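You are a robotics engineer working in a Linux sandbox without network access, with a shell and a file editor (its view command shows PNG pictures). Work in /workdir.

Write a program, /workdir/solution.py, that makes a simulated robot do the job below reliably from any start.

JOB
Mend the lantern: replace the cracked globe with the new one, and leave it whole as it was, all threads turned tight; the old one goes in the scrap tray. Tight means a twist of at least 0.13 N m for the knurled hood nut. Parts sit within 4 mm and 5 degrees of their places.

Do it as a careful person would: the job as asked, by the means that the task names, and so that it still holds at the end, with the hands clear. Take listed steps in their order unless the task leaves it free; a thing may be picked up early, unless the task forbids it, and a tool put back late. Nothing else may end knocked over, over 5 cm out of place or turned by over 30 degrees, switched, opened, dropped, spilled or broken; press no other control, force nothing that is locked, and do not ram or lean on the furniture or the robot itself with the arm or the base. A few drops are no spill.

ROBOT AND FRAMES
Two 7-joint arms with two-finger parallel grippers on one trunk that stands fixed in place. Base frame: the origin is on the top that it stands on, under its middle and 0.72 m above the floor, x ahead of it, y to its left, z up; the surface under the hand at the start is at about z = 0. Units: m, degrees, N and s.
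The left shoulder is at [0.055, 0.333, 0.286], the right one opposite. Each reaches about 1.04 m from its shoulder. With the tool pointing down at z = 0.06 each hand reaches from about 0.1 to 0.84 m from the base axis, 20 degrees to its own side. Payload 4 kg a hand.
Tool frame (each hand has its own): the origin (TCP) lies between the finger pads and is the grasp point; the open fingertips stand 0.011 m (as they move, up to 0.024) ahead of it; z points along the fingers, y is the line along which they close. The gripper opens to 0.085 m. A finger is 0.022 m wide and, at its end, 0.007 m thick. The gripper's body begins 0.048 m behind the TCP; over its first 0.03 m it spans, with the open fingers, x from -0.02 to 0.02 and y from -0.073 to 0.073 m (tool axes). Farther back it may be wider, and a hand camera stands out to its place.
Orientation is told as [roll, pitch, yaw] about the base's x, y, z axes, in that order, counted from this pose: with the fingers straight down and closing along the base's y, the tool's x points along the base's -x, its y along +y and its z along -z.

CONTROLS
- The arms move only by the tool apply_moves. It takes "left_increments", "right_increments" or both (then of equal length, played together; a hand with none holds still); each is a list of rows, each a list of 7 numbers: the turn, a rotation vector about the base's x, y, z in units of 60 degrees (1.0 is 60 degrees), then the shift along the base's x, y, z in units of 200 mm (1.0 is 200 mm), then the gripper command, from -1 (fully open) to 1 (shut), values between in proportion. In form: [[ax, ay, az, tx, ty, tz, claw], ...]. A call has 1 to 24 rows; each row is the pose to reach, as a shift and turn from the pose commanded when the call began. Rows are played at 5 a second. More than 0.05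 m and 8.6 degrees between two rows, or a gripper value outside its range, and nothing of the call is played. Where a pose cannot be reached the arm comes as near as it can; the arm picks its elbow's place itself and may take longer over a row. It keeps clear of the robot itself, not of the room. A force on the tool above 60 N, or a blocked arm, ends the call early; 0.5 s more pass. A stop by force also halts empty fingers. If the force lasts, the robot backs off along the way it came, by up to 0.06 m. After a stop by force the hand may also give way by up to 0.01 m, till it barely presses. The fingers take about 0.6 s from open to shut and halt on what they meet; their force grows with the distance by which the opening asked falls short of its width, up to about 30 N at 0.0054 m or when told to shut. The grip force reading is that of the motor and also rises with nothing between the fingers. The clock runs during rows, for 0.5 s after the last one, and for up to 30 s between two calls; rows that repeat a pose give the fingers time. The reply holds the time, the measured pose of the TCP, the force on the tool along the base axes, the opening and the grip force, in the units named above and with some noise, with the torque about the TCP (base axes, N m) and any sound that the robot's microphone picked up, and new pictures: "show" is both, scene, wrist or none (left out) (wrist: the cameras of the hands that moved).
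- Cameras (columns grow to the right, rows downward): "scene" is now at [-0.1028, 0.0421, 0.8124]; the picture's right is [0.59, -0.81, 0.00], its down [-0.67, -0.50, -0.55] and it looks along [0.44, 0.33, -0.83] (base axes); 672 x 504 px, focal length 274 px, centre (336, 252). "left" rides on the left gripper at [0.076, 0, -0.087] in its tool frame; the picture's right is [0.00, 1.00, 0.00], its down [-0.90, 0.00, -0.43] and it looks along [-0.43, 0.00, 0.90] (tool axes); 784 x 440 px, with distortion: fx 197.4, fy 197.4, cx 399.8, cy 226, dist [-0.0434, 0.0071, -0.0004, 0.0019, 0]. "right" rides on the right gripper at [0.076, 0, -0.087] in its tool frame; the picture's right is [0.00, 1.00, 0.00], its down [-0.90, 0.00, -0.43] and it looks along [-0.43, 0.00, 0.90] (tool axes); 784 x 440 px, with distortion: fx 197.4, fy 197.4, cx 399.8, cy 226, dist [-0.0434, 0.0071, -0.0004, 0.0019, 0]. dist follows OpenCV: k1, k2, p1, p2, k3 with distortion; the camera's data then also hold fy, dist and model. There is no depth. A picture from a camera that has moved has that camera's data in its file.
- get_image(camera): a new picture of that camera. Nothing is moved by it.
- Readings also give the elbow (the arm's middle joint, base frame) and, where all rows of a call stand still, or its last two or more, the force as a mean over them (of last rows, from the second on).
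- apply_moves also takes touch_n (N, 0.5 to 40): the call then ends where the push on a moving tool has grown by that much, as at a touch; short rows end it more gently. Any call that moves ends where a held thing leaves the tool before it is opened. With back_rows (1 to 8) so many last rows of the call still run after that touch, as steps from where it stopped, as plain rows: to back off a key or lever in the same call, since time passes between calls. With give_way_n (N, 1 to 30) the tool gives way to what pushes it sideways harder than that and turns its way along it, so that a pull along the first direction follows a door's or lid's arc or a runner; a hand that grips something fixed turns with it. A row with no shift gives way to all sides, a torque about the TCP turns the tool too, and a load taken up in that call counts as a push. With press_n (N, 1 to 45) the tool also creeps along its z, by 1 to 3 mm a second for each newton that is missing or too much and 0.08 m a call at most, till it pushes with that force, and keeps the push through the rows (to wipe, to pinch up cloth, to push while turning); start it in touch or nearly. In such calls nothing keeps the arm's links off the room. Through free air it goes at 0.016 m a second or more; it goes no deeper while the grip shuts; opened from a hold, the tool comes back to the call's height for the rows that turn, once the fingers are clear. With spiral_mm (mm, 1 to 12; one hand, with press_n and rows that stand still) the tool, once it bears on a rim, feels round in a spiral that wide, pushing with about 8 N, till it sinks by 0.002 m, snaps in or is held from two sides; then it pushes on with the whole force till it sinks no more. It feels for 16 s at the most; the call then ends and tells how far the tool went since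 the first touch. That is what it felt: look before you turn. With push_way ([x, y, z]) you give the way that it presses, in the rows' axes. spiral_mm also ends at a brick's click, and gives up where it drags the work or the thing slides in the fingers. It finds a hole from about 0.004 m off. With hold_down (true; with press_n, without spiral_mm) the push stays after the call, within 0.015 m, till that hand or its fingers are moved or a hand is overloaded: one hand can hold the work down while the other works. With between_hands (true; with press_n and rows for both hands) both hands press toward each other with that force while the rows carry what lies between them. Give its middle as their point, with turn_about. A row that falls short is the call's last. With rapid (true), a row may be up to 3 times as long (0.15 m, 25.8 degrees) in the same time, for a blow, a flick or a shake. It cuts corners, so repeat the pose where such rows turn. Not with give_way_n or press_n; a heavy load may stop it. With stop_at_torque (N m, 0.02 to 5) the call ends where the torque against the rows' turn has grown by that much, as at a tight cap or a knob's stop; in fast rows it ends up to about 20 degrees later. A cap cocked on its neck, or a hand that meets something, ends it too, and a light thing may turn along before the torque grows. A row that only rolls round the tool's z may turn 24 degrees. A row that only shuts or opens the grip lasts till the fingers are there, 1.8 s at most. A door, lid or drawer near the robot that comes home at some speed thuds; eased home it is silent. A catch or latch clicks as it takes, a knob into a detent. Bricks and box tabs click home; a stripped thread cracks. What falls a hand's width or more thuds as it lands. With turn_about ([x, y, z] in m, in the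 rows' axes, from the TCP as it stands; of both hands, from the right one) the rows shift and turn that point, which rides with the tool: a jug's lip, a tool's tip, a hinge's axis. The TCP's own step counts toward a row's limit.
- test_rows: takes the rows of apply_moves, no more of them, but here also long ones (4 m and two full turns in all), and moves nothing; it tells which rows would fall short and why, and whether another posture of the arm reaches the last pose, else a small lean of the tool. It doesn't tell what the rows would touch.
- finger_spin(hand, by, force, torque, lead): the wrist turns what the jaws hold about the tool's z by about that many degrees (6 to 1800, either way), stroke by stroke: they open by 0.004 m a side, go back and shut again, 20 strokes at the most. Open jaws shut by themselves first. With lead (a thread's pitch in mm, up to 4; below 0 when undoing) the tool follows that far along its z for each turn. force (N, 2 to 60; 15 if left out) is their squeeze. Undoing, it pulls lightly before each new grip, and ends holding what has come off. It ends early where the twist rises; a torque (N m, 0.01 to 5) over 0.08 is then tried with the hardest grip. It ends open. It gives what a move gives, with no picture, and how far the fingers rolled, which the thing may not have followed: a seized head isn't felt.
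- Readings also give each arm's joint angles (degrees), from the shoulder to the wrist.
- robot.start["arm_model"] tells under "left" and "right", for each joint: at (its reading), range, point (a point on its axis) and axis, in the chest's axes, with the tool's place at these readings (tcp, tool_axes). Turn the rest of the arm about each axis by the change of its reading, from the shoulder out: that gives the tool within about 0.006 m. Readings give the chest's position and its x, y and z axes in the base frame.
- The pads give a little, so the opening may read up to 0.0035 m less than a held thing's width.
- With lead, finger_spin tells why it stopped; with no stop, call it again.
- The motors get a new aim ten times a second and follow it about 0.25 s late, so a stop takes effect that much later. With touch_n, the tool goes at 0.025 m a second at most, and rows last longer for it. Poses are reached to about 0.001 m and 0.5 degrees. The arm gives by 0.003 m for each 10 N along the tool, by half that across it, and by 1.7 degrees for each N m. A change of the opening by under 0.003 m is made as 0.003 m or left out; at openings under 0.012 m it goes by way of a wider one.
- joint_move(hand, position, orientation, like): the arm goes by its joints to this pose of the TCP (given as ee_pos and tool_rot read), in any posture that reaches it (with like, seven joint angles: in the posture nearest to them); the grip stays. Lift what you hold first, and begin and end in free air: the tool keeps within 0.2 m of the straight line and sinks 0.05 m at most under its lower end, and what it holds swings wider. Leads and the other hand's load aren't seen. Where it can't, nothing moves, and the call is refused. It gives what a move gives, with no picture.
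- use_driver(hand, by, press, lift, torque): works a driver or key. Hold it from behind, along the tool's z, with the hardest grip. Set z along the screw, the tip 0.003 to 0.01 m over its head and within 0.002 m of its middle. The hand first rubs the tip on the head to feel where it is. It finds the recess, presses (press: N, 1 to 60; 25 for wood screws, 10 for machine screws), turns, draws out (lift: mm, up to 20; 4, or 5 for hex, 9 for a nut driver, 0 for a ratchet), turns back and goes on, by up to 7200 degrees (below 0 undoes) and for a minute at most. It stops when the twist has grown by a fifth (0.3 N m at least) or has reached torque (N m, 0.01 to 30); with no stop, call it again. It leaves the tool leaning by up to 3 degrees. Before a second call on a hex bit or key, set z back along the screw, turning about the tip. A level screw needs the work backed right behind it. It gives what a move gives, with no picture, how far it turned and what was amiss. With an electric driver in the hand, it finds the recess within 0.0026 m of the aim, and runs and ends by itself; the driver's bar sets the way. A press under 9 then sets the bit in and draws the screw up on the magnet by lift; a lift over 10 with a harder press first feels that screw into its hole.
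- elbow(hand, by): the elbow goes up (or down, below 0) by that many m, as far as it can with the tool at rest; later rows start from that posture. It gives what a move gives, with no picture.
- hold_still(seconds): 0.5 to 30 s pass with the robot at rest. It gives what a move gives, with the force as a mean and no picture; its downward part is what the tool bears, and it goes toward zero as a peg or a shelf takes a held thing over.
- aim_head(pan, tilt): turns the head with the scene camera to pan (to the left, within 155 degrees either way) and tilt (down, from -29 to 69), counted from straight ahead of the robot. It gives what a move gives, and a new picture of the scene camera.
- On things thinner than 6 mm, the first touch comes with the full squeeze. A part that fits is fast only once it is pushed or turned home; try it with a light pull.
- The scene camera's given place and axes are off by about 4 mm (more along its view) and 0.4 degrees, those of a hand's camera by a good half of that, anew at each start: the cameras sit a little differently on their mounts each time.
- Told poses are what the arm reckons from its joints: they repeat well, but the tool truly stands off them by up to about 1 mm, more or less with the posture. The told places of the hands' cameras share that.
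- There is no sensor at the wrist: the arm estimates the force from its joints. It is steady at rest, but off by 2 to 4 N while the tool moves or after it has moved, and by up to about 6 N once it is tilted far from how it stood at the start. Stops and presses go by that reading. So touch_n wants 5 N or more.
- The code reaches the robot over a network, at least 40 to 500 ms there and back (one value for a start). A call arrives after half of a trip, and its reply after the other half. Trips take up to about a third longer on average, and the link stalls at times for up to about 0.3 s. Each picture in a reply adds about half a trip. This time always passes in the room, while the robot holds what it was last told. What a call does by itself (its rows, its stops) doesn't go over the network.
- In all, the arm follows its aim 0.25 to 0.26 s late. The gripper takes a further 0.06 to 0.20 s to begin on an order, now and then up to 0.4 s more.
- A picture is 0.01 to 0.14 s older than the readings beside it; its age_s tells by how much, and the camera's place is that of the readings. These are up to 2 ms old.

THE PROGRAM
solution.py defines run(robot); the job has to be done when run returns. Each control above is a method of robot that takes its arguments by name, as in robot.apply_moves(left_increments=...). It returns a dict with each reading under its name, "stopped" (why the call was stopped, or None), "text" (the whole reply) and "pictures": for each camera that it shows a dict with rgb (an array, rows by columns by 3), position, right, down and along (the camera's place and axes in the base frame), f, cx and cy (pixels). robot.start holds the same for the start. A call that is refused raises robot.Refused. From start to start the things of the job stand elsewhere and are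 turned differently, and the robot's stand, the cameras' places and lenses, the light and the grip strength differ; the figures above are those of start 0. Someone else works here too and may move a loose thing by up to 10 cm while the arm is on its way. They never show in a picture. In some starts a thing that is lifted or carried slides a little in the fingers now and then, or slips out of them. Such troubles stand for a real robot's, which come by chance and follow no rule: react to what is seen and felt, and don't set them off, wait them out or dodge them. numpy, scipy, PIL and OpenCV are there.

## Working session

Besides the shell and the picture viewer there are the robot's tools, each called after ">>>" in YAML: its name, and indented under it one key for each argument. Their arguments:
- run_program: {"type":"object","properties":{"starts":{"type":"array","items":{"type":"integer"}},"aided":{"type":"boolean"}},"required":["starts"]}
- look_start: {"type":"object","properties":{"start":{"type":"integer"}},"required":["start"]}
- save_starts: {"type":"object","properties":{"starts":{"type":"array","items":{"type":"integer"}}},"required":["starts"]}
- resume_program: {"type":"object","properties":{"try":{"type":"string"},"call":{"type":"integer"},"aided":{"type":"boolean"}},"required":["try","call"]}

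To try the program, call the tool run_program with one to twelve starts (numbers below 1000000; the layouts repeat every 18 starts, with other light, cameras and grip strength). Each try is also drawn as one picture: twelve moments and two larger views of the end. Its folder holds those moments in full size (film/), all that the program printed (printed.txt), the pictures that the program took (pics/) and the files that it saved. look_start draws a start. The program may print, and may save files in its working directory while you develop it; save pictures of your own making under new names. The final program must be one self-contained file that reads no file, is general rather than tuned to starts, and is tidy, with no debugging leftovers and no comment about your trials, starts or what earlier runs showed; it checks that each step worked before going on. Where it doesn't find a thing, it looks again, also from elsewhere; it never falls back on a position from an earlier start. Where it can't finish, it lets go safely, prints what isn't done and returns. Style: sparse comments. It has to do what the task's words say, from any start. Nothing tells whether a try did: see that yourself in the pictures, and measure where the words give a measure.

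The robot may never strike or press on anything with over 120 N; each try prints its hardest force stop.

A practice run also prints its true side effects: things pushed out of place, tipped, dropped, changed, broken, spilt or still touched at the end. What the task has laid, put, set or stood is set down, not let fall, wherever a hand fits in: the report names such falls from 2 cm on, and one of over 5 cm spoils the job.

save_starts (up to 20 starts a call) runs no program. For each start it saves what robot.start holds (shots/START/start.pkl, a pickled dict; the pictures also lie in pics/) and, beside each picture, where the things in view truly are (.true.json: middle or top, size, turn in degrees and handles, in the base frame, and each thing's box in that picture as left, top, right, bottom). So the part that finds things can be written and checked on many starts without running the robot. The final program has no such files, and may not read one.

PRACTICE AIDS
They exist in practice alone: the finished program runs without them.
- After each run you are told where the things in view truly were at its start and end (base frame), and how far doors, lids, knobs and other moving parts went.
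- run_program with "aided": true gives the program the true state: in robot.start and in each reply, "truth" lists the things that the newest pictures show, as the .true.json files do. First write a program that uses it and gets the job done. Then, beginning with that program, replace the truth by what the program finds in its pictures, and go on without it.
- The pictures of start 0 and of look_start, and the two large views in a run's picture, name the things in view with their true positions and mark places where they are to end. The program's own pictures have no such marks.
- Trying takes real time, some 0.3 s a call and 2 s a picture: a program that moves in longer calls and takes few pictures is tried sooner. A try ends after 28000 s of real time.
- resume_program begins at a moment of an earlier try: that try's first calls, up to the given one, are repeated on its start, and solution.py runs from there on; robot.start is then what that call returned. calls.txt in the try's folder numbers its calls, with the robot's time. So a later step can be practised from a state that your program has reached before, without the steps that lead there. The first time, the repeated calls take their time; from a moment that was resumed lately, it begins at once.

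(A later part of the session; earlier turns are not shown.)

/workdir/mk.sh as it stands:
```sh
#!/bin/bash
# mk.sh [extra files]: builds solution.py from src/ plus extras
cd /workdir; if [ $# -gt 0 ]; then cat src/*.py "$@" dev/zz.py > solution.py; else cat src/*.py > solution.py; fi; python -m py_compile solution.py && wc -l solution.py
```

```bash
cd /workdir && sed -n 1,380p src/f_job.py
```

```text
LANTERN = {'tank': (0.07, 0.09), 'burner': (0.03, 0.165), 'rod': (0.005, ROD_TOP)}
NUDGES = np.array([(0, 0), (1, 0), (-1, 0), (0, 1), (0, -1), (2, 0), (-2, 0), (1.2, 1.2), (-1.2, -1.2), (1.2, -1.2), (-1.2, 1.2)])
OVER_ROD = ROD_TOP + 0.022
TOUCH = 5.5
SQUEEZE = 0.009
TIGHT = 0.002
STROKE = 240
PITCH = 0.001
NUT_GRIP = NUT.grips[0]


class Dropped(Trouble):
    """The part is no longer in the hand."""


@dataclass
class Hold:
    """A part in the hand, with its foot and axis in tool axes."""
    part: Part
    grip: Grip
    foot: np.ndarray
    axis: np.ndarray

    def spheres(self):
        part = self.part
        rims = [circle(self.foot, self.axis, part.radius, height, 16) for height in (0, part.rings[0][1])]
        return np.c_[np.vstack(rims), np.full(32, 0.004)]


class Job:
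    def __init__(self, robot):
        self.link = Link(robot)
        self.arms = [Arm(self.link, side) for side in ('left', 'right')]
        self.bench = Bench(self.arms)
        self.arm = self.tray = self.hold = None
        self.centre = self.lost_at = np.zeros(3)
        self.where, self.habits = {}, {}
        self.turns = self.allowance = 0.0

    # What stands where

    def note(self, part, foot):
        self.where[part] = foot
        self.bench.stand(part.name, foot, part.radius, part.height)

    def forget(self, part):
        self.where.pop(part, None)
        self.bench.posts.pop(part.name, None)

    def on_lantern(self, part):
        return part in self.where and float(self.where[part][2]) > 0.05

    def lantern_names(self):
        return (*LANTERN, *(part.name for part in self.where if self.on_lantern(part)))

    def note_lantern(self, centre):
        shift, self.centre = at_height(centre - self.centre, 0), at_height(centre, 0)
        for name, size in LANTERN.items():
            self.bench.stand(name, self.centre, *size)
        for part in filter(self.on_lantern, self.where):
            self.note(part, self.where[part] + shift)

    def note_tray(self, middle):
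        self.tray = middle
        self.bench.stand('tray', at_height(middle, 0), 0.1, 0.03)

    def upright(self, p, turn=0.0, lean=0.0):
        """Tool axes at p with the wrist rolled by `turn` from the middle of its range."""
        return attitude(bearing(p - self.arm.base) + 180 + turn, lean)

    # Moving about

    def check_hold(self, stopped=None):
        if self.hold and self.arm.width < self.hold.part.width - 0.006:
            raise Dropped(f'the {self.hold.part.name} slipped out of the hand')
        if stopped:
            raise Trouble(f'the arm was stopped: {stopped}')

    def held_foot(self):
        return self.arm.p + self.arm.R @ self.hold.foot

    def solids(self, opening=None):
        """Spheres, in tool axes, that cover the hand and what it holds."""
        hand = hand_spheres(opening or self.arm.width)
        return np.vstack([hand, self.hold.spheres()]) if self.hold else hand

    def is_clear(self, way, opening=None, margin=0.012):
        solids = self.solids(opening)
        return all(self.bench.arm_gap(self.arm, joints, solids) > margin for joints in way)

    def route(self, begin, end, opening=None, margin=0.012):
        """The joints' way across between two poses at the least height that is clear, or None."""
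        for floor in (0, 0.12, 0.18, 0.24, 0.28, 0.32, 0.36, 0.41, 0.47)[3 * bool(self.hold):]:
            way = self.arm.joint_way(*((at_height(p, max(p[2], floor)), R) for p, R in (begin, end)))
            if way is not None and self.is_clear(way, opening, margin):
                return way
        return None

    def track(self, begin, end, bow):
        """Level poses that take the held part across, straight or bowed round the arm's base; it is turned
        only away from the lantern."""
        arm, foot, s = self.arm, self.hold.foot, np.linspace(0, 1, 81)
        a, b = (p + R @ foot for p, R in (begin, end))
        swing = wrap(bearing(b - arm.base) - bearing(a - arm.base))
        arc = arm.base + np.linspace(dist(a, arm.base), dist(b, arm.base), 81)[:, None] * heading(bearing(a - arm.base) + s * swing)
        feet = arc if bow else np.linspace(a, b, 81)
        feet[:, 2] = min(a[2], b[2])
        shares = np.cumsum(np.r_[0, 1e-3 + (np.linalg.norm(feet[1:, :2] - self.centre[:2], axis=1) > 0.13)])
        roll = (arm.solve(*begin)[6] - arm.solve(*end)[6]) * arm.handedness
        rest = turn_between(turned((swing + roll) * UP) @ begin[1], end[1])
        turns = [turned(share * rest) @ turned((t * swing + share * roll) * UP) @ begin[1] for t, share in zip(s, shares / shares[-1])]
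        poses = [(place - R @ foot, R) for place, R in zip(feet, turns)]
        along = row_counts(poses, 0.015, 10)
        return [poses[k] for k in np.unique(np.r_[0, np.searchsorted(along, np.arange(along[-1])), 80])]

    def low_way(self, begin, end):
        """The way that carries the held part lowest and farthest from the bench's edge, since a part that falls
        far is easily lost. Gives a measure of that risk and the joint angles."""
        arm, hold, solids, best = self.arm, self.hold, self.solids(), (np.inf, None)
        if arm.joint_way(begin, end) is None:
            return best
        for bow in (False, True):
            level = self.track(begin, end, bow)
            feet = np.array([p + R @ hold.foot for p, R in level])
            lifts = np.array([self.bench.lift_needed(np.c_[p + solids[:, :3] @ R.T, solids[:, 3]]) for p, R in level])
            over_rod = np.linalg.norm(feet[:, :2] - self.centre[:2], axis=1) < hold.part.radius + 0.025
            lifts = ndimage.grey_closing(np.where(over_rod, np.maximum(lifts, OVER_ROD - feet[0, 2]), lifts), 5)
            poses = [begin]
            for k, (p, R) in enumerate(level):
                poses += [(p + lift * UP, R) for lift in (lifts[max(k - 1, 0):k + 1].max(), lifts[k:k + 2].max())]
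            poses.append(end)
            feet = np.array([p + R @ hold.foot for p, R in poses])
            edge = np.array([self.bench.from_edge(foot) for foot in feet])
            loss = 0.08 + 25 * (0.11 - edge).clip(0) + ((feet[:, 2] - 0.04) / 0.12).clip(0, 1) * (1 + 5 * (0.22 - edge).clip(0))
            risk = np.trapezoid(loss, row_counts(poses, 0.042, 7.3))
            if risk < best[0]:
                way = [arm.solve(*pose) for pose in poses]
                if max(map(strain, way[2:-2])) < np.inf and np.abs(np.diff(way, axis=0)).max() < 90 and self.is_clear(way[1:-1], margin=0.008):
                    best = risk, np.array(way)
        return best

    def unwind(self):
        """Brings the upper arm's roll back to its middle, with the empty hand high up."""
        arm = self.arm
        if not self.hold and abs(arm.joints[2]) > 65:
            p = at_height(arm.p, max(arm.p[2], 0.36))
            if strain(arm.solve(p, arm.R)) < np.inf:
                self.check_hold(arm.line(p))
                arm.jump(p, self.upright(p))

    def hub(self):
        return self.centre + 0.34 * UP, self.upright(self.centre)

    def travel(self, p, R, opening=None):
        """Goes to a pose; where no way is clear, by way of the lantern, and then with less room to spare."""
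        arm = self.arm
        self.unwind()
        way = self.route(arm.pose, (p, R), opening)
        if way is None and not self.hold and min(dist(arm.p, self.centre), dist(p, self.centre)) > 0.05:
            self.travel(*self.hub())
            way = self.route(arm.pose, (p, R), opening)
        if way is None:
            way = self.route(arm.pose, (p, R), opening, TIGHT)
        if way is None:
            raise Trouble('there is no clear way for the arm')
        climb = arm.forward(way[0])[0][2] - arm.p[2]
        if climb > 0.002:
            self.check_hold(arm.rise(climb))
        if opening and abs(opening - arm.width) > 0.002:
            arm.grip(opening)
        self.check_hold(arm.take_way(way))
        if arm.p[2] - p[2] > 0.003:
            self.check_hold(arm.line(p, R))

    def lifted_pose(self):
        """Where the hand is once the held part is off the rod, or at carrying height."""
        foot, (p, R) = self.held_foot(), self.arm.pose
        return p + max((OVER_ROD if foot[2] > 0.07 else self.carry_height(foot)) - foot[2], 0) * UP, R

    def carry_height(self, place):
        return 0.054 if dist(place, self.tray) < 0.1 else self.hold.part.carry

    def lift(self):
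        arm, (p, _) = self.arm, self.lifted_pose()
        for most, step in ((0.02, 0.005), (ROD_TOP, 0.012)):
            if p[2] - arm.p[2] > 0.003:
                self.check_hold(arm.rise(min(most, p[2] - arm.p[2]), step=step))

    def carry(self, p, R):
        """Lifts the held part and takes it to a pose."""
        _, way = self.low_way(self.lifted_pose(), (p, R))
        self.lift()
        if way is None:
            self.travel(p, R)
        else:
            self.check_hold(self.arm.take_way(way, step=0.042))

    def feel_down(self, depth, beyond):
        """Sinks until the hand meets something, `beyond` past the depth expected at most. An early touch
        counts only if it comes twice. Gives how far short of that depth it ended, or None without a touch."""
        arm, goal, last = self.arm, self.arm.p[2] - depth, np.inf
        while True:
            stopped = arm.rise(goal - beyond - arm.p[2], step=0.004 if depth > 0.03 else 0.002, touch_n=TOUCH)
            self.check_hold()
            if not stopped:
                return None
            short = arm.p[2] - goal
            if short < 0.0015 or short > last - 0.001:
                return short
            last = short
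            arm.rise(0.004)

    # Finding things

    def head_views(self, pans):
        return [View(self.link.call('aim_head', pan=float(pan), tilt=62.0)['pictures']['scene']) for pan in pans]

    def views_round(self, centre, height=0.42):
        """Pictures from above `centre` and from either side of it, one after another."""
        base = self.arm.base
        azimuth, reach = bearing(centre - base), np.clip(dist(centre, base), 0.3, 0.6)
        for swing, out, turn, lean in ((0, 0, 0, 10), (-30, 0.1, 60, 15), (0, 0.14, 0, 25), (30, 0.1, -60, 15), (0, 0, -110, 10), (0, 0, 110, 10)):
            p = base + (reach + out) * heading(azimuth + swing) + height * UP
            R = self.upright(p, turn, lean)
            if strain(self.arm.solve(p, R)) < np.inf and self.route(self.arm.pose, (p, R)) is not None:
                self.travel(p, R)
                yield self.arm.look()

    def take_posts(self, near):
        """The nearer arm comes over the lantern and the other one keeps out of the way."""
        self.arm, idle = sorted(self.arms, key=lambda arm: dist(arm.base, near))
        idle.jump(idle.base + [0.27, 0, 0.48], attitude(180))
        self.bench.stand('idle hand', idle.p, 0.08, 0.4)
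        self.bench.stand('idle arm', idle.base, 0.07, 0.8)
        self.arm.jump(near + 0.42 * UP, self.upright(near))
        self.arm.grip(FULL_OPEN)

    def find_lantern(self):
        views = [View(picture) for picture in self.link.robot.start['pictures'].values()]
        for pans in ((0,), (-70, 70), (-140, 140)):
            views += self.head_views(pans)
            for near in find_lantern(views):
                if min(dist(arm.base, near) for arm in self.arms) > 0.75:
                    continue
                self.take_posts(near)
                found = search_part([self.arm.look()], HOOD, near + HOOD.seat * UP, 0.14, 0.002, LOOSE)
                if found and found[0].support > 0.4:
                    return at_height(found[0].foot, 0), views
        raise Trouble('the lantern was not found')

    def calibrate(self, near):
        arm, views = self.arm, []
        for height, turn, lean in ((0.33, -90, 20), (0.27, -90, 0), (0.27, 0, 0), (0.27, 90, 0)):
            arm.swing(near + height * UP, self.upright(near, turn, lean))
            views.append(arm.look())
        mount, hood = calibrate(views, near + HOOD.seat * UP)
        if hood.support < 0.55:
            return None, views
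        arm.mount = mount
        return hood.foot, views

    def survey(self):
        for _ in range(3):
            near, far_views = self.find_lantern()
            centre, views = self.calibrate(near)
            if centre is not None:
                break
        else:
            raise Trouble('the lantern could not be measured')
        self.note_lantern(centre)
        for part in (NUT, HOOD, BAFFLE, GUARD, OLD_GLOBE):
            self.note(part, at_height(centre, part.seat))
        far_views += self.head_views([bearing(self.centre) + pan for pan in (-50, 50)])
        self.arm.rise(0.15)
        views += self.views_round(self.centre)
        tray = find_tray(views + far_views, self.centre, 0.6)
        if tray is None:
            raise Trouble('the scrap tray was not found')
        self.note_tray(tray)
        globe = find_on_bench(views[1:], NEW_GLOBE, self.centre, 0.5)
        if globe is None:
            self.hunt(NEW_GLOBE, self.centre)
        else:
            self.note(NEW_GLOBE, globe)
        self.bench.survey(views + far_views, self.centre)

    def sight(self, part, near, within, view=None):
        """Where the part stands now. Less is asked of a sighting at the very place expected."""
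        for seen in search_part([view or self.arm.look()], part, near, within):
            if seen.support > (0.28 if dist(seen.foot, near) < 0.005 else 0.45):
                return at_height(seen.foot, near[2])
        return None

    def follow_lantern(self, views):
        """Finds the lantern again by whatever is topmost on it."""
        for part in (HOOD, BAFFLE, GUARD, PLATE):
            foot = find_on_bench(views, part, at_height(self.centre, part.seat), 0.15, 0.0015)
            if foot is not None:
                return self.note_lantern(foot if dist(foot, self.centre) > 0.005 else self.centre)

    def hunt(self, part, near):
        """Looks for a part from several places, on the lantern and on the bench."""
        self.forget(part)
        for middle, height in ((near, 0.34), (self.centre, 0.42)):
            views = list(self.views_round(at_height(middle, 0), height))
            if views:
                self.follow_lantern(views)
                foot = None if part is NEW_GLOBE and self.on_lantern(OLD_GLOBE) else find_on_lantern(views, part, self.centre)
                if foot is None:
                    foot = find_on_bench(views, part, at_height(middle, 0), 0.5, 0.0015, [self.centre, *self.where.values()])
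                if foot is not None:
                    return self.note(part, foot + TRAY_FLOOR * UP * (dist(foot, self.tray) < 0.06))
        raise Trouble(f'the {part.name} was not found')

    def measure_tray(self):
        for view in self.views_round(at_height(self.tray, 0), 0.3):
            middle = find_tray([view], self.tray, 0.2)
            if middle is not None:
                return self.note_tray(middle)

    def measure_rod(self):
        """Finds the bare rod's tip from two sides; the hand ends over it."""
        sights, top = [], self.centre + ROD_TOP * UP
        for turn in (90, 0, -90, -45, 45, 125):
            self.travel(self.centre + 0.262 * UP, self.upright(self.centre, turn), 0.06)
            sight = sight_rod(self.arm.look(), top)
            sights += [sight] if sight else []
            if len(sights) > 1:
                shift, _, _, spread = np.linalg.lstsq(*map(np.array, zip(*sights)), rcond=None)
                if spread[-1] > 0.5:
                    return self.note_lantern(self.centre + np.r_[shift, 0])
        raise Trouble("the lantern's rod was not found")

    def measure_hood(self):
        """Follows the seated hood, from just above it, by as much as it is off beyond its play on the rod."""
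        hood = self.sight(HOOD, self.centre + HOOD.seat * UP, 0.02)
        if hood is None:
            raise Trouble('the hood is not where it was')
        off = at_height(hood - self.centre, 0)
        self.note_lantern(self.centre + off * max(0, 1 - 0.0008 / max(np.linalg.norm(off), 1e-6)))

    # Taking and putting

    def stances(self, part, foot, grips):
        ignore = (part.name, 'tray') + (self.lantern_names() if foot[2] > 0.05 else ())
        return list(stances(self.arm, self.bench, part, foot, grips, ignore, self.habits.get((part, foot[2] > 0.05))))

    def remember(self, part, foot, stance):
        """With the same stances on the way back, a part ends turned as it was."""
        if part in (HOOD, BAFFLE, GUARD) and stance.grip in part.grips:
            self.habits.setdefault((part, foot[2] > 0.05), stance)

    def nut_stance(self):
        """The stance from which the nut is turned on to its thread."""
        return Stance(NUT_GRIP, bearing(self.centre - self.arm.base) + 180 + 130, roll=-130 * self.arm.handedness)

    def stance_to_take(self, part, foot, goal):
        """The best way to take a part, with an eye on where it is to go."""
        later = [] if goal is None else [self.nut_stance()] if part is NUT else self.stances(part, goal, part.grips)

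        def cost(stance):
            return stance.cost + min((other.cost_with(stance.roll) for other in later if other.grip == stance.grip), default=9)

        for grips in (part.grips,) if self.on_lantern(part) else (part.grips, part.spare_grips):
            for stance in sorted(self.stances(part, foot, grips), key=cost):
                if self.route(self.hub(), (stance.grip_point(foot) + 0.1 * UP, stance.R), part.opening, TIGHT) is not None:
                    return stance
        raise Trouble(f'the hand has no room to take the {part.name}')

    def stance_to_put(self, foot):
        posture = self.arm.solve(*self.arm.pose)
        roll = (self.arm.joints if posture is None else posture)[6]
        return min(self.stances(self.hold.part, foot, [self.hold.grip]), key=lambda stance: stance.cost_with(roll), default=None)

    def take_hold(self, part, grip, foot, axis=UP):
        R = self.arm.R
        self.hold = Hold(part, grip, (foot - self.arm.p) @ R, axis @ R)
        self.forget(part)

    def look_in_hand(self):
```

```bash
cd /workdir && sed -n 380,740p src/f_job.py; cat dev/dbg.py dev/zz.py; ls runs | tail -20; head -30 dev/e12.py dev/e13.py
```

```text
    def look_in_hand(self):
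        """Measures how the part sits in the fingers now; it may have slid down."""
        hold, (p, R), view = self.hold, self.arm.pose, self.arm.look()
        self.check_hold()
        slack = np.array([0.003, 0.003, 0.001, 1.0, 1.0, 0.15]) if hold.part is NUT else LOOSE
        seen = None
        for slide in np.arange(4) * min(0.008, hold.part.height / 4):
            fitted = fit_part([view], hold.part, p + R @ hold.foot - slide * UP, R @ hold.axis, slack, reaches=(8, 4, 2, 1.5))
            seen = fitted if seen is None or fitted.support > seen.support + 0.05 else seen
            if seen.support > 0.6:
                break
        if seen.support > 0.45:
            hold.foot, hold.axis = (seen.foot - p) @ R, (hold.axis if hold.part is NUT else seen.axis @ R)
        return seen

    def close_in(self, part, stance, hover):
        """Comes down over the part, looking at each stage. Tells whether it has stayed where it was."""
        stages = ((0.1, 0.14, 0.012), (hover, 0.02, 0.006 + 0.006 * self.on_lantern(part)), (None, 0.02, 0.002))
        for lift, within, slack in stages[self.on_lantern(part):]:
            foot = self.where[part]
            if lift:
                self.travel(stance.grip_point(foot) + lift * UP, stance.R, part.opening)
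            else:
                self.arm.settle(stance.grip_point(foot) + hover * UP, stance.R, 0.0006)
            seen = self.sight(part, foot, within)
            if seen is None:
                if within > 0.1 or self.on_lantern(part):
                    self.hunt(part, foot)
                return False
            self.note(part, seen)
            if dist(seen, foot) > slack:
                return False
        return True

    def pick(self, part, goal):
        arm = self.arm
        for _ in range(8):
            stance = self.stance_to_take(part, self.where[part], goal)
            hover = 0.04 if stance.grip.lean else 0.03
            if not self.close_in(part, stance, hover):
                continue
            foot = self.where[part]
            arm.settle(stance.grip_point(foot) + hover * UP, stance.R, 0.001)
            short = self.feel_down(arm.p[2] - stance.grip_point(foot)[2], 0)
            if short is None or short < 0.0015:
                arm.grip(part.width - SQUEEZE)
                if abs(arm.width - part.width) < 0.004:
                    self.remember(part, foot, stance)
                    return self.take_hold(part, stance.grip, foot)
                arm.grip(part.opening)
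            arm.rise(hover + 0.02)
        raise Trouble(f'the {part.name} could not be picked up')

    def pose_for(self, foot, stance):
        """The tool's pose that has the held part upright, with its foot there."""
        hold, R = self.hold, stance.R
        askew = np.cross(R @ hold.axis, UP)
        if np.linalg.norm(askew) > np.radians(2.0):
            R = turned(unit(askew) * tilt_of(R @ hold.axis)) @ R
        return foot + hold.part.bore * UP - R @ (hold.foot + hold.part.bore * hold.axis), R

    def let_go(self, foot):
        part, self.hold = self.hold.part, None
        self.arm.grip(part.opening)
        self.note(part, foot)
        self.arm.rise(0.04, step=0.01)

    def pose_over(self, foot, stance):
        return self.pose_for(at_height(foot, self.carry_height(foot)), stance)

    def set_down(self, foot):
        """Stands the held part on the bench or in the tray."""
        stance = self.stance_to_put(foot)
        if stance is None:
            return False
        self.carry(*self.pose_over(foot, stance))
        self.look_in_hand()
        self.check_hold(self.arm.line(*self.pose_over(foot, stance)))
        short = self.feel_down(self.held_foot()[2] - foot[2], 0.012)
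        if short is not None and short < 0.012:
            self.remember(self.hold.part, foot, stance)
            self.let_go(foot)
            return True
        self.arm.rise(0.03)
        return False

    def parking_place(self):
        """A free place that the held part gets to with ease and at little risk, out of the globes' ways."""
        part, base, begin, options = self.hold.part, self.arm.base, self.lifted_pose(), []
        ends = [self.tray] + ([self.where[NEW_GLOBE]] if NEW_GLOBE in self.where else [])
        lanes = np.vstack([np.linspace(self.centre, end, 12) for end in ends])
        for foot in self.bench.free_places(part, self.held_foot()):
            if 0.24 < dist(foot, base) < 0.72 and all(dist(foot, other) > 0.06 for _, other in options):
                cost, stance = np.inf, self.stance_to_put(foot)
                if stance and (stance.grip in part.grips or self.stances(part, foot, part.grips)):
                    end = self.pose_over(foot, stance)
                    risk, way = self.low_way(begin, end)
                    cost = 2 * stance.cost + (60 if way is None and self.route(begin, end) is not None else risk)
                in_lane = max(0, 0.06 + part.radius - min(dist(foot, spot) for spot in lanes))
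                by_lantern = max(0, 0.15 + part.radius - dist(foot, self.centre))
                by_mast = max(0, 0.2 - np.linalg.norm(np.linspace(base, foot, 12), axis=1).min())
                options.append((cost + 500 * in_lane * part.height + 40 * by_lantern + 50 * by_mast, foot))
                if len(options) > 24 or (len(options) > 11 and min(cost for cost, _ in options) < 10):
                    break
        cost, foot = min(options, key=lambda option: option[0], default=(np.inf, None))
        if cost == np.inf:
            raise Trouble(f'there is no free place for the {part.name}')
        return foot

    def park(self):
        for _ in range(3):
            foot = self.parking_place()
            if self.set_down(foot):
                return
            self.bench.stand(f'something at {foot}', foot, 0.04, 0.08)
        raise Trouble(f'the {self.hold.part.name} could not be set down')

    def line_up(self, stance, nudge):
        """Brings the held part just above where it enters its place on the lantern. Gives the way left."""
        part = self.hold.part
        aside = part.play * (nudge[0] * heading(stance.yaw) + nudge[1] * heading(stance.yaw + 90))
        above = part.entry + 0.004
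        self.arm.settle(*self.pose_for(self.centre + aside + (part.seat + above) * UP, stance), within=0.4 * part.play)
        self.check_hold()
        return (self.arm.p + self.arm.R @ self.hold.foot)[2] - part.seat

    def bring_over(self, stance):
        """Takes the held part over the rod and down to where it enters its place."""
        arm, part = self.arm, self.hold.part
        if dist(self.held_foot(), self.centre) > 0.04:
            self.carry(*self.pose_for(self.centre + OVER_ROD * UP, stance))
        else:
            self.lift()
        self.look_in_hand()
        p, R = self.pose_for(self.centre + (ROD_TOP + 0.015) * UP, stance)
        self.check_hold(arm.line(p, R))
        drop = ROD_TOP + 0.015 - (part.seat + part.entry + 0.01)
        if drop > 0.003 and arm.line(p - drop * UP, R, step=0.005, touch_n=8):
            self.check_hold()

    def seat(self):
        """Lowers the held part into its place on the lantern."""
        part = self.hold.part
        stance = self.stance_to_put(at_height(self.centre, part.seat))
        if stance is None:
            return False
        self.bring_over(stance)
        for nudge in NUDGES:
            short = self.feel_down(self.line_up(stance, nudge), 0.006)
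            if short is not None and short < 0.0025:
                self.let_go(at_height(self.centre, part.seat))
                return True
            self.arm.line(self.pose_for(self.centre + (part.seat + part.entry + 0.004) * UP, stance)[0], step=0.008)
            self.look_in_hand()
            if short is None:
                break
        return False

    def sits_well(self, part):
        seat = at_height(self.centre, part.seat)
        top = replace(part, rings=(part.rings[0][:2] + (0,), part.rings[1])) if part is BAFFLE else replace(part, rings=part.rings[:2])
        seen = fit_part([self.arm.look()], top, seat)
        return seen.support > 0.3 and dist(seen.foot, seat) < 0.004

    # The nut

    def over_nut(self, lift, turn):
        """Centres the open fingers on the nut, which stands `lift` above its seat."""
        arm, p = self.arm, self.centre + (NUT.seat + NUT_GRIP.height + lift) * UP
        R = self.upright(p, turn)
        if dist(arm.p, p) < 0.005 and arm.p[2] < 0.26:
            arm.grip(NUT.opening)
            arm.rise(0.025)
            arm.swing(p + 0.025 * UP, R)
        else:
            self.travel(p + 0.025 * UP, R, NUT.opening)
        self.measure_hood()
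        arm.settle(at_height(self.centre, p[2] + 0.012), R)
        arm.rise(p[2] - arm.p[2], step=0.004)

    def pinch_nut(self):
        self.arm.grip(NUT.width - SQUEEZE)
        if abs(self.arm.width - NUT.width) > 0.004:
            raise Dropped('the hood nut is not between the fingers')

    def nut_comes_away(self):
        """Pulls lightly; the hand rises only if the nut is off its thread."""
        arm, height = self.arm, self.arm.p[2]
        arm.rise(0.003, step=0.001)
        if arm.p[2] - height > 0.0013:
            return True
        arm.rise(-0.003, step=0.001)
        return False

    def unscrew(self):
        arm, turns = self.arm, 0.0
        self.over_nut(self.where[NUT][2] - NUT.seat + 0.0005, -STROKE / 2)
        while turns < 12:
            self.pinch_nut()
            self.check_hold(arm.roll(STROKE, lift=PITCH * STROKE / 360))
            turns += STROKE / 360
            if self.nut_comes_away():
                self.turns = max(self.turns, turns)
                return self.take_hold(NUT, NUT_GRIP, arm.p - NUT_GRIP.height * UP)
            arm.grip(0.035)
            self.check_hold(arm.roll(-STROKE))
        raise Trouble('the hood nut did not come off')

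    def start_thread(self):
        """Sets the held nut on the rod and turns it on until a light pull shows that it holds."""
        arm, stance = self.arm, self.nut_stance()
        self.bring_over(stance)
        for nudge in NUDGES:
            short = self.feel_down(self.line_up(stance, nudge) - 0.006, 0.005)
            if short is None:
                return False
            if short < 0.0013 + self.allowance:
                self.check_hold(arm.roll(-264, press_n=5))
                arm.rise(0.0015)
                if not self.nut_comes_away():
                    self.hold = None
                    self.note(NUT, self.centre + NUT.seat * UP)
                    return True
                arm.rise(0.006)
                arm.roll(264)
            else:
                arm.rise(0.004)
            self.look_in_hand()
        self.allowance += 0.002
        return False

    def tighten(self):
        """Runs the nut down; it is tight when the twist rises and a second try moves it no further."""
        arm, turns = self.arm, 264 / 360
        self.over_nut(0.0058, STROKE / 2)
        while turns + STROKE / 360 < min(self.turns, 7) - 1.5:
            self.pinch_nut()
            stopped = arm.roll(-STROKE, lift=-PITCH * STROKE / 360, stop_at_torque=0.3)
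            arm.grip(0.035)
            if stopped:
                break
            arm.roll(STROKE)
            turns += STROKE / 360
        was_tight = False
        self.over_nut(max(0.006 - turns * PITCH, 0) + 0.0005, 75)
        for _ in range(20):
            rolled, why = arm.spin(150, torque=0.2)
            turns += rolled / 360
            tight = 'rose to the torque' in why
            if tight and was_tight and rolled < 30:
                return turns > 4
            was_tight = tight
            arm.roll(wrap(bearing(self.upright(self.centre)[:, 1]) - bearing(arm.R[:, 1])) + 75)
        return False

    # The steps

    def take_up(self, part, goal=None):
        if part is NUT and dist(self.where[NUT], self.centre) < 0.004:
            self.unscrew()
        else:
            self.pick(part, goal)
        if goal is not None and self.hold.grip not in part.grips:
            self.park()
            self.pick(part, goal)

    def put_aside(self, part):
        self.take_up(part)
        self.park()
        return True

    def scrap(self, part):
        self.measure_tray()
        self.take_up(part, self.tray)
        if not self.set_down(self.tray):
            return False
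        self.measure_tray()
        if self.sight(part, self.where[part], 0.01) is None:
            self.hunt(part, self.tray)
        return dist(self.where[part], self.tray) < 0.035

    def put_on(self, part):
        if part is NUT:
            self.travel(self.centre + 0.265 * UP, self.upright(self.centre), NUT.opening)
            self.measure_hood()
        elif not self.on_lantern(part):
            self.measure_rod()
        self.take_up(part, at_height(self.centre, part.seat))
        if part is NUT:
            return self.start_thread() and self.tighten()
        return self.seat() and self.sits_well(part)

    def empty_hand(self):
        if self.hold:
            self.check_hold()
            self.park()

    def back_away(self, part):
        """Notes the loss of a part that slipped out and lifts the hand clear of it."""
        self.lost_at, self.hold = self.held_foot() if self.hold else self.centre, None
        self.forget(part)
        self.arm.grip(part.opening)
        self.arm.rise(max(0.02, 0.3 - self.arm.p[2]), step=0.015)
        self.arm.grip(0.06)

    def step(self, action, part):
        """Tries a step until it has worked; a part that slips out is found and taken up again."""
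        setbacks = []
        while len(setbacks) < 10 and sum(not isinstance(setback, Dropped) for setback in setbacks) < 4:
            try:
                self.empty_hand()
                if part not in self.where:
                    self.hunt(part, self.lost_at)
                elif setbacks:
                    self.follow_lantern(list(self.views_round(self.centre)))
                if action(part):
                    return
                setbacks.append(Trouble(f'the {part.name} did not go into its place'))
            except Dropped as setback:
                setbacks.append(setback)
                self.back_away(part)
            except Trouble as setback:
                setbacks.append(setback)
        raise setbacks[-1]

    def withdraw(self):
        """Sets down what is still held and takes the hand clear."""
        arm = self.arm
        try:
            self.empty_hand()
        except Trouble:
            if self.hold and arm.width > self.hold.part.width - 0.006:
                arm.rise(-self.held_foot()[2] - 0.01, step=0.004, touch_n=TOUCH)
                arm.grip(self.hold.part.opening)
        arm.rise(max(0.02, 0.36 - arm.p[2]))


def run(robot):
    job = Job(robot)
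    steps = [(job.put_aside, part, f'take off the {part.name}') for part in (NUT, HOOD, BAFFLE, GUARD)]
    steps += [(job.scrap, OLD_GLOBE, 'put the cracked globe in the scrap tray')]
    steps += [(job.put_on, part, f'put on the {part.name}') for part in (NEW_GLOBE, GUARD, BAFFLE, HOOD)]
    steps += [(job.put_on, NUT, 'screw the hood nut tight')]
    try:
        job.survey()
        while steps:
            job.step(*steps[0][:2])
            steps.pop(0)
        print('The lantern is mended.')
    except Trouble as trouble:
        print(f'Stopped, because {trouble}. Not done: {", ".join(words for _, _, words in steps)}.')
    if job.arm:
        with suppress(Trouble):
            job.withdraw()
import pickle, time
T0 = time.time()
np.set_printoptions(precision=2, suppress=True, linewidth=200)
_call = Link.call
MOUNT = [np.zeros(6)]
LOG = open('log.txt', 'w', buffering=1)
VERBOSE = [False]
TRUTH, SEEN = {}, {}
def _logged(self, control, **a):
    r = _call(self, control, **a)
    self.n = getattr(self, 'n', 0) + 1
    if control == 'get_image':
        cam = a['camera']; rd = self.readings
        d = dict(pic=r['pictures'][cam], truth=r.get('truth'))
        if cam != 'scene':
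            d.update(p=np.array(rd[cam + '_ee_pos']), w=rd[cam + '_grip_width'], R=Rotation.from_euler('xyz', rd[cam + '_tool_rot'], degrees=True).as_matrix() @ FINGERS_DOWN)
        d['mount'] = MOUNT[0]
        pickle.dump(d, open(f'{self.n:03d}.pkl', 'wb'))
    if control == 'aim_head':
        pickle.dump(dict(pic=r['pictures']['scene'], truth=r.get('truth')), open(f'{self.n:03d}s.pkl', 'wb'))
    for t in r.get('truth') or []:
        if 'centre' not in t or 'tilt' not in t: continue
        now = (t['centre'], t['yaw'], t['tilt']); TRUTH[t['name']] = t
        old = SEEN.setdefault(t['name'], now)
        if np.abs(np.subtract(old[0], now[0])).max() > 0.0015 or abs(old[2] - now[2]) > 1:
            print(f"   #{self.n} T {t['name']} {t['centre']} yaw {t['yaw']} tilt {t['tilt']}", file=LOG); SEEN[t['name']] = now
    if control not in ('test_rows', 'get_image', 'aim_head'):
        ex = [l[:200].replace('the force on the tool changed by as much as was asked', 'TOUCH').split('; the commanded')[0] for l in r['text'].split('\n') if not l.startswith(('left_', 'right_', 'time', 'chest', 'head', 'truth', 'left joints', 'right joints', 'hardest', 'stops so'))]
        side = a.get('hand') or ('right' if 'right_increments' in a else 'left')
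        if True:
            g = lambda k: np.array(r[f'{side}_{k}'])
            print(f"#{self.n} [{r['time']:.0f}] {control[:5]} {side[0]} p={(g('ee_pos')*1000).round(1).tolist()} r={r[side+'_tool_rot']} F={r[side+'_force']} Tz={g('torque')[2]} w={g('grip_width')*1000:.1f} q={g('joint angles').round().astype(int).tolist()}".replace(', ', ','), *ex, file=LOG)
        if control != 'elbow' and 'rose to the torque' not in r['text'] and (VERBOSE[0] or any(w in r['text'] for w in ('heard', 'reach', 'left the', 'blocked')) or (r['stopped'] and 'as much as was asked' not in r['stopped'] and 'torque grew' not in r['stopped'])): print(f"#{self.n} [{r['time']:.0f}]", *ex)
    return r
Link.call = _logged
def tr(link, *names):
    for t in link.readings.get('truth') or []:
        if t['name'] in names: print('    T', t['name'], t['centre'], t['yaw'], t['tilt'], t['foot_top_z'])

def _fmt(x):
    if isinstance(x, Part): return x.name
    if isinstance(x, Sighting): return f'<{(x.foot*1000).round(1).tolist()} t{tilt_of(x.axis):.1f} s{x.support:.2f}>'
    if isinstance(x, np.ndarray): return str((x * 1000).round(1).tolist()) if x.size == 3 else '..'
    if isinstance(x, Stance): return f'St({x.yaw:.0f},{x.grip.lean},{np.sign(x.grip.offset[1]):.0f})'
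    if isinstance(x, float): return f'{x:.4f}'
    if isinstance(x, (tuple, list)): return '(' + ','.join(map(_fmt, x[:3])) + ')'
    return 'V' if isinstance(x, View) else str(x)[:30]
def _wrap(name, loud):
    f = getattr(Job, name)
    def g(self, *a, **k):
        r = f(self, *a, **k)
        extra = ''
        if name == 'look_in_hand': extra = f' foot {_fmt(self.hold.foot)} ax {np.degrees(self.hold.axis).round(1).tolist()}'
        if name in ('measure_rod', 'over_nut', 'survey', 'follow_lantern'): extra = ' C ' + _fmt(self.centre)
        if name == 'calibrate': MOUNT[0] = self.arm.mount; extra = f' mount {(self.arm.mount * [1e3, 1e3, 1e3, 1, 1, 1]).round(2).tolist()}'
        if name in ('hunt',): extra = ' at ' + _fmt(self.where[a[0]]); loud_ = True
        if name == 'measure_tray': extra = ' ' + _fmt(self.tray)
        if name == 'survey':
            extra += f' tray {_fmt(self.tray)} globe {_fmt(self.where[NEW_GLOBE])}'
            pickle.dump((self.bench.ground, self.bench.room, self.bench.clutter.data), open('map.pk', 'wb'))
        line = f"#{self.link.n} [{self.link.readings['time']:.0f}] {name}({','.join(map(_fmt, a))}) -> {_fmt(r)}{extra}".replace(', ', ',')
        print(line, file=LOG)
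        if loud or name == 'hunt' or (name in ('put_on', 'scrap', 'close_in') and not r): print(line)
        return r
    setattr(Job, name, g)
if 'Job' in globals():
    for _n in 'calibrate follow_lantern close_in sight measure_rod stance_to_take look_in_hand feel_down over_nut set_down sits_well line_up pick seat start_thread hunt unscrew nut_comes_away'.split(): _wrap(_n, False)
    for _n in 'survey put_aside scrap put_on back_away measure_tray parking_place'.split(): _wrap(_n, False)
    _wrap('tighten', True)

def _ti(self, *a):
    Exception.__init__(self, *a); print('TROUBLE', *a, file=LOG); print('TROUBLE', *a)
Trouble.__init__ = _ti


_run = run
def run(robot):
    import traceback
    try:
        _run(robot)
    except Exception as e:
        traceback.print_exc(file=LOG)
        print('CRASH', repr(e), [(f.name, f.lineno) for f in traceback.extract_tb(e.__traceback__) if f.name not in ('g', 'run')][-5:])
025_start63
025_start64
025_start65
026_start65
026_start66
026_start67
026_start68
026_start69
026_start70
026_start71
026_start73
026_start74
026_start75
026_start76
026_start77
027_start78
027_start79
027_start80
027_start89
027_start95
==> dev/e12.py <==
def run(robot):
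    link = Link(robot); link.call('hold_still', seconds=0.5)
    L = Arm(link, 'left'); L.mount = np.array([-.00038,-.00075,-.0077,.08,.17,.04]); L.claw = 1
    Z = np.zeros(3); VERBOSE[0] = False
    L.grip(.04); L.swing(at_height(L.p, .239), attitude(160)); L.grip(0)
    def step(d):
        L.rows([(np.array([0, 0, d * k / 3]), Z) for k in (1, 2, 3, 3, 3)]); rd = dict(link.readings)
        T = {t['name']: t for t in robot.get_image(camera='left')['truth']}
        print(d, 'yaw', rd['left_tool_rot'][2], 'Tz', rd['left_torque'][2], 'nut', T['knurled hood nut']['yaw'], 'lan', T['storm lantern']['yaw'])
    for d in [2] * 8 + [5] * 8 + [-5] * 5 + [-3] * 20 + [-5] * 6: step(d)
    L.grip(.04)

==> dev/e13.py <==


def run(robot):
    job = Job(robot)
    near, _ = job.find_lantern()
    arm = job.arm
    def rep(tag):
        q = arm.solve(arm.p, arm.R); e = arm.forward(q)[2][3]
        print(tag, f"t {job.link.readings['time']:.0f}", arm.joints.round().astype(int).tolist(), 'dev', round(float(np.linalg.norm(e - arm.reading('elbow'))), 3), (arm.p * 1000).round(1).tolist())
    for k in range(2):
        for turn, lean, out in ((140, 35, 0), (0, 0, 0.2), (-140, 35, 0), (-60, 35, 0.1), (100, 0, 0)):
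            p = near + 0.36 * UP + out * unit(near - arm.base)
            try: arm.swing(p, job.upright(p, turn, lean))
            except Trouble as e: print(e)
            rep(f'{turn} {lean}')
            if k == 1:
                r = job.link.call('elbow', hand=arm.side, by=0.3); rep('   elbow')
    print(r['text'][-300:])
```

```bash
cd /workdir && cp -r src src_v4 && ./mk.sh dev/dbg.py
```

```text
1568 solution.py
```

>>> run_program:
  starts: [95,113,131,90,81,107,97,98,93,101]
  aided: true

```text
start 95: the program ran to its end; ended at 749 s after 374 calls; force stops 0; side effects: none; picture: runs/028_start95/film.png
truly, at the start (base frame, m): globe middle [0.181, 0.296, 0.039], turned -3.0 degrees; globe guard middle [0.12, 0.12, 0.132], turned 90.0 degrees; lantern hood middle [0.12, 0.12, 0.195], turned 90.0 degrees; knurled hood nut middle [0.12, 0.12, 0.221], turned 90.0 degrees; cracked globe middle [0.12, 0.12, 0.129], turned 90.0 degrees; scrap top [0.14, -0.18, 0.004], turned 90.0 degrees
truly, at the end (base frame, m): globe middle [0.119, 0.119, 0.129], turned -72.0 degrees; globe guard middle [0.122, 0.118, 0.132], turned 91.0 degrees; lantern hood middle [0.12, 0.119, 0.195], turned 94.0 degrees; knurled hood nut middle [0.12, 0.119, 0.221], turned -82.0 degrees; cracked globe middle [0.141, -0.183, 0.043], turned 113.0 degrees; scrap top [0.14, -0.18, 0.004], turned 90.0 degrees; storm lantern middle [0.12, 0.117, 0.11], turned 89.0 degrees; lantern leaflet middle [-0.123, 0.365, 0.133], turned 83.0 degrees
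#373 [748] tighten() -> True
The lantern is mended.

start 113: the program ran to its end; ended at 782 s after 372 calls; force stops 0; side effects: none; picture: runs/028_start113/film.png
truly, at the start (base frame, m): globe middle [0.181, 0.296, 0.039], turned -3.0 degrees; globe guard middle [0.12, 0.12, 0.132], turned 90.0 degrees; lantern hood middle [0.12, 0.12, 0.195], turned 90.0 degrees; knurled hood nut middle [0.12, 0.12, 0.221], turned 90.0 degrees; cracked globe middle [0.12, 0.12, 0.129], turned 90.0 degrees; scrap top [0.14, -0.18, 0.004], turned 90.0 degrees
truly, at the end (base frame, m): globe middle [0.12, 0.119, 0.129], turned -52.0 degrees; globe guard middle [0.119, 0.118, 0.132], turned 94.0 degrees; lantern hood middle [0.119, 0.12, 0.195], turned 90.0 degrees; knurled hood nut middle [0.12, 0.12, 0.221], turned -43.0 degrees; cracked globe middle [0.139, -0.18, 0.043], turned 113.0 degrees; scrap top [0.14, -0.18, 0.004], turned 90.0 degrees; storm lantern middle [0.12, 0.117, 0.11], turned 90.0 degrees; lantern leaflet middle [-0.123, 0.365, 0.133], turned 83.0 degrees
#371 [780] tighten() -> True
The lantern is mended.

start 131: the program ran to its end; ended at 859 s after 383 calls; force stops 0; side effects: none; picture: runs/028_start131/film.png
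truly, at the start (base frame, m): globe middle [0.181, 0.296, 0.039], turned -3.0 degrees; globe guard middle [0.12, 0.12, 0.132], turned 90.0 degrees; lantern hood middle [0.12, 0.12, 0.195], turned 90.0 degrees; knurled hood nut middle [0.12, 0.12, 0.221], turned 90.0 degrees; cracked globe middle [0.12, 0.12, 0.129], turned 90.0 degrees; scrap top [0.14, -0.18, 0.004], turned 90.0 degrees
truly, at the end (base frame, m): globe middle [0.121, 0.121, 0.129], turned -53.0 degrees; globe guard middle [0.12, 0.12, 0.132], turned 93.0 degrees; lantern hood middle [0.121, 0.121, 0.195], turned 89.0 degrees; knurled hood nut middle [0.12, 0.121, 0.221], turned -44.0 degrees; cracked globe middle [0.14, -0.181, 0.043], turned 115.0 degrees; scrap top [0.14, -0.18, 0.004], turned 90.0 degrees; storm lantern middle [0.12, 0.118, 0.11], turned 89.0 degrees; lantern leaflet middle [-0.123, 0.365, 0.133], turned 83.0 degrees
#382 [857] tighten() -> True
The lantern is mended.

start 90: the program ran to its end; ended at 796 s after 370 calls; force stops 0; side effects: none; picture: runs/028_start90/film.png
truly, at the start (base frame, m): globe middle [0.153, 0.187, 0.039], turned 76.0 degrees; globe guard middle [0.255, 0.283, 0.132], turned -135.0 degrees; lantern hood middle [0.255, 0.283, 0.195], turned -135.0 degrees; knurled hood nut middle [0.255, 0.283, 0.221], turned -135.0 degrees; cracked globe middle [0.255, 0.283, 0.129], turned -135.0 degrees; scrap top [0.453, 0.509, 0.004], turned -135.0 degrees; lantern leaflet middle [0.37, 0.014, 0.133], turned -133.0 degrees; scrap tray middle [0.453, 0.509, 0.015], turned -135.0 degrees; storm lantern middle [0.256, 0.285, 0.11], turned -135.0 degrees
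truly, at the end (base frame, m): globe middle [0.255, 0.283, 0.129], turned 149.0 degrees; globe guard middle [0.255, 0.284, 0.132], turned -136.0 degrees; lantern hood middle [0.254, 0.283, 0.195], turned -135.0 degrees; knurled hood nut middle [0.254, 0.283, 0.221], turned -148.0 degrees; cracked globe middle [0.452, 0.509, 0.043], turned -107.0 degrees; scrap top [0.453, 0.509, 0.004], turned -135.0 degrees; storm lantern middle [0.256, 0.285, 0.11], turned -135.0 degrees; lantern leaflet middle [0.37, 0.014, 0.133], turned -133.0 degrees
#369 [794] tighten() -> True
The lantern is mended.

start 81: the program ran to its end; ended at 980 s after 403 calls; force stops 0; side effects: none; picture: runs/028_start81/film.png
truly, at the start (base frame, m): globe middle [0.201, 0.166, 0.039], turned -116.0 degrees; globe guard middle [0.212, -0.042, 0.132], turned 135.0 degrees; lantern hood middle [0.212, -0.042, 0.195], turned 135.0 degrees; knurled hood nut middle [0.212, -0.042, 0.221], turned 135.0 degrees; cracked globe middle [0.212, -0.042, 0.129], turned 135.0 degrees; scrap top [0.438, -0.241, 0.004], turned 135.0 degrees; storm lantern middle [0.214, -0.044, 0.11], turned 135.0 degrees; scrap tray middle [0.438, -0.241, 0.015], turned 135.0 degrees
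truly, at the end (base frame, m): globe middle [0.212, -0.043, 0.129], turned -138.0 degrees; globe guard middle [0.213, -0.043, 0.132], turned 128.0 degrees; lantern hood middle [0.211, -0.043, 0.195], turned 136.0 degrees; knurled hood nut middle [0.212, -0.043, 0.221], turned 11.0 degrees; cracked globe middle [0.438, -0.241, 0.043], turned 114.0 degrees; scrap top [0.438, -0.241, 0.004], turned 135.0 degrees; storm lantern middle [0.213, -0.045, 0.11], turned 134.0 degrees
#151 [382] stopped in row 4 (right hand): the held thing left the tool
TROUBLE the globe guard slipped out of the hand
#173 [420] hunt(globe guard,[211.9,-42.1,146.4]) -> None at [215.2,-42.4,90.0]
#402 [977] tighten() -> True
The lantern is mended.

start 107: the program ran to its end; ended at 817 s after 403 calls; force stops 0; side effects: none; picture: runs/028_start107/film.png
truly, at the start (base frame, m): globe middle [0.028, 0.15, 0.039], turned -144.0 degrees; globe guard middle [0.255, 0.283, 0.132], turned -135.0 degrees; lantern hood middle [0.255, 0.283, 0.195], turned -135.0 degrees; knurled hood nut middle [0.255, 0.283, 0.221], turned -135.0 degrees; cracked globe middle [0.255, 0.283, 0.129], turned -135.0 degrees; scrap top [0.453, 0.509, 0.004], turned -135.0 degrees; lantern leaflet middle [0.3, 0.005, 0.133], turned -122.0 degrees; scrap tray middle [0.453, 0.509, 0.015], turned -135.0 degrees; storm lantern middle [0.256, 0.285, 0.11], turned -135.0 degrees
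truly, at the end (base frame, m): globe middle [0.255, 0.282, 0.129], turned -114.0 degrees; globe guard middle [0.254, 0.283, 0.132], turned -137.0 degrees; lantern hood middle [0.254, 0.282, 0.195], turned -135.0 degrees; knurled hood nut middle [0.254, 0.283, 0.221], turned -144.0 degrees; cracked globe middle [0.451, 0.508, 0.043], turned -107.0 degrees; scrap top [0.453, 0.509, 0.004], turned -135.0 degrees; storm lantern middle [0.256, 0.285, 0.11], turned -135.0 degrees; lantern leaflet middle [0.3, 0.005, 0.133], turned -122.0 degrees
#215 [423] close_in(globe guard,St(286,35,1),0.0400) -> False
#217 [426] close_in(globe guard,St(286,35,1),0.0400) -> False
#255 [486] stopped in row 4 (left hand): the held thing left the tool
TROUBLE the heat baffle slipped out of the hand
#269 [508] hunt(heat baffle,[635.3,463.3,19.9]) -> None at [634.2,463.1,0.0]
#402 [815] tighten() -> True
The lantern is mended.

start 97: the program ran to its end; ended at 898 s after 412 calls; force stops 0; side effects: none; picture: runs/028_start97/film.png
truly, at the start (base frame, m): globe middle [0.105, 0.122, 0.039], turned 74.0 degrees; globe guard middle [0.255, 0.354, 0.132], turned -135.0 degrees; lantern hood middle [0.255, 0.354, 0.195], turned -135.0 degrees; knurled hood nut middle [0.255, 0.354, 0.221], turned -135.0 degrees; cracked globe middle [0.255, 0.354, 0.129], turned -135.0 degrees; scrap top [0.453, 0.58, 0.004], turned -135.0 degrees; lantern leaflet middle [0.407, 0.115, 0.133], turned -138.0 degrees; storm lantern middle [0.256, 0.355, 0.11], turned -135.0 degrees
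truly, at the end (base frame, m): globe middle [0.255, 0.353, 0.129], turned 157.0 degrees; globe guard middle [0.254, 0.351, 0.132], turned -138.0 degrees; lantern hood middle [0.253, 0.353, 0.195], turned -137.0 degrees; knurled hood nut middle [0.254, 0.353, 0.221], turned 87.0 degrees; cracked globe middle [0.45, 0.58, 0.043], turned -130.0 degrees; scrap top [0.453, 0.58, 0.004], turned -135.0 degrees; storm lantern middle [0.256, 0.355, 0.11], turned -137.0 degrees; lantern leaflet middle [0.407, 0.115, 0.133], turned -138.0 degrees
#132 [303] stopped in row 5 (left hand): the held thing left the tool
TROUBLE the heat baffle slipped out of the hand
#149 [330] hunt(heat baffle,[255.1,353.7,240.6]) -> None at [253.4,353.9,173.0]
#411 [896] tighten() -> True
The lantern is mended.

start 98: the program ran to its end; ended at 874 s after 412 calls; force stops 0; side effects: none; picture: runs/028_start98/film.png
truly, at the start (base frame, m): globe middle [0.194, 0.154, 0.039], turned 111.0 degrees; globe guard middle [0.212, -0.042, 0.132], turned 135.0 degrees; lantern hood middle [0.212, -0.042, 0.195], turned 135.0 degrees; knurled hood nut middle [0.212, -0.042, 0.221], turned 135.0 degrees; cracked globe middle [0.212, -0.042, 0.129], turned 135.0 degrees; scrap top [0.438, -0.241, 0.004], turned 135.0 degrees; storm lantern middle [0.214, -0.044, 0.11], turned 135.0 degrees; scrap tray middle [0.438, -0.241, 0.015], turned 135.0 degrees
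truly, at the end (base frame, m): globe middle [0.213, -0.042, 0.129], turned 88.0 degrees; globe guard middle [0.213, -0.042, 0.132], turned 133.0 degrees; lantern hood middle [0.213, -0.043, 0.195], turned 136.0 degrees; knurled hood nut middle [0.212, -0.042, 0.221], turned 39.0 degrees; cracked globe middle [0.439, -0.241, 0.043], turned 106.0 degrees; scrap top [0.438, -0.241, 0.004], turned 135.0 degrees; storm lantern middle [0.214, -0.044, 0.11], turned 135.0 degrees
#318 [616] stopped in row 4 (right hand): the held thing left the tool
TROUBLE the hood nut slipped out of the hand
#336 [646] hunt(hood nut,[331.6,-294.5,49.9]) -> None at [362.8,-339.2,0.0]
#411 [871] tighten() -> True
The lantern is mended.

start 93: the program ran to its end; ended at 995 s after 408 calls; force stops 0; side effects: none; picture: runs/028_start93/film.png
truly, at the start (base frame, m): globe middle [0.153, 0.168, 0.039], turned 96.0 degrees; globe guard middle [0.255, 0.283, 0.132], turned -135.0 degrees; lantern hood middle [0.255, 0.283, 0.195], turned -135.0 degrees; knurled hood nut middle [0.255, 0.283, 0.221], turned -135.0 degrees; cracked globe middle [0.255, 0.283, 0.129], turned -135.0 degrees; scrap top [0.453, 0.509, 0.004], turned -135.0 degrees; lantern leaflet middle [0.396, -0.018, 0.133], turned -126.0 degrees; scrap tray middle [0.453, 0.509, 0.015], turned -135.0 degrees; storm lantern middle [0.256, 0.285, 0.11], turned -135.0 degrees
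truly, at the end (base frame, m): globe middle [0.255, 0.282, 0.129], turned 152.0 degrees; globe guard middle [0.254, 0.282, 0.132], turned -144.0 degrees; lantern hood middle [0.254, 0.282, 0.195], turned -142.0 degrees; knurled hood nut middle [0.254, 0.282, 0.221], turned 80.0 degrees; cracked globe middle [0.45, 0.508, 0.043], turned -108.0 degrees; scrap top [0.453, 0.509, 0.004], turned -135.0 degrees; storm lantern middle [0.256, 0.284, 0.11], turned -136.0 degrees; lantern leaflet middle [0.396, -0.018, 0.133], turned -126.0 degrees
#230 [541] stopped in row 4 (left hand): the held thing left the tool
TROUBLE the globe guard slipped out of the hand
#247 [575] hunt(globe guard,[588.8,383.5,60.7]) -> None at [734.1,387.3,0.0]
#407 [993] tighten() -> True
The lantern is mended.

start 101: the program ran to its end; ended at 852 s after 371 calls; force stops 0; side effects: none; picture: runs/028_start101/film.png
truly, at the start (base frame, m): globe middle [0.125, 0.147, 0.039], turned 74.0 degrees; globe guard middle [0.255, 0.283, 0.132], turned -135.0 degrees; lantern hood middle [0.255, 0.283, 0.195], turned -135.0 degrees; knurled hood nut middle [0.255, 0.283, 0.221], turned -135.0 degrees; cracked globe middle [0.255, 0.283, 0.129], turned -135.0 degrees; scrap top [0.453, 0.509, 0.004], turned -135.0 degrees; lantern leaflet middle [0.341, -0.003, 0.133], turned -120.0 degrees; storm lantern middle [0.256, 0.285, 0.11], turned -135.0 degrees; scrap tray middle [0.453, 0.509, 0.015], turned -135.0 degrees
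truly, at the end (base frame, m): globe middle [0.255, 0.281, 0.129], turned 139.0 degrees; globe guard middle [0.253, 0.282, 0.132], turned -127.0 degrees; lantern hood middle [0.254, 0.282, 0.195], turned -131.0 degrees; knurled hood nut middle [0.254, 0.282, 0.221], turned 86.0 degrees; cracked globe middle [0.453, 0.508, 0.043], turned -109.0 degrees; scrap top [0.453, 0.509, 0.004], turned -135.0 degrees; storm lantern middle [0.256, 0.284, 0.11], turned -135.0 degrees; lantern leaflet middle [0.341, -0.003, 0.133], turned -120.0 degrees
#370 [850] tighten() -> True
The lantern is mended.
```

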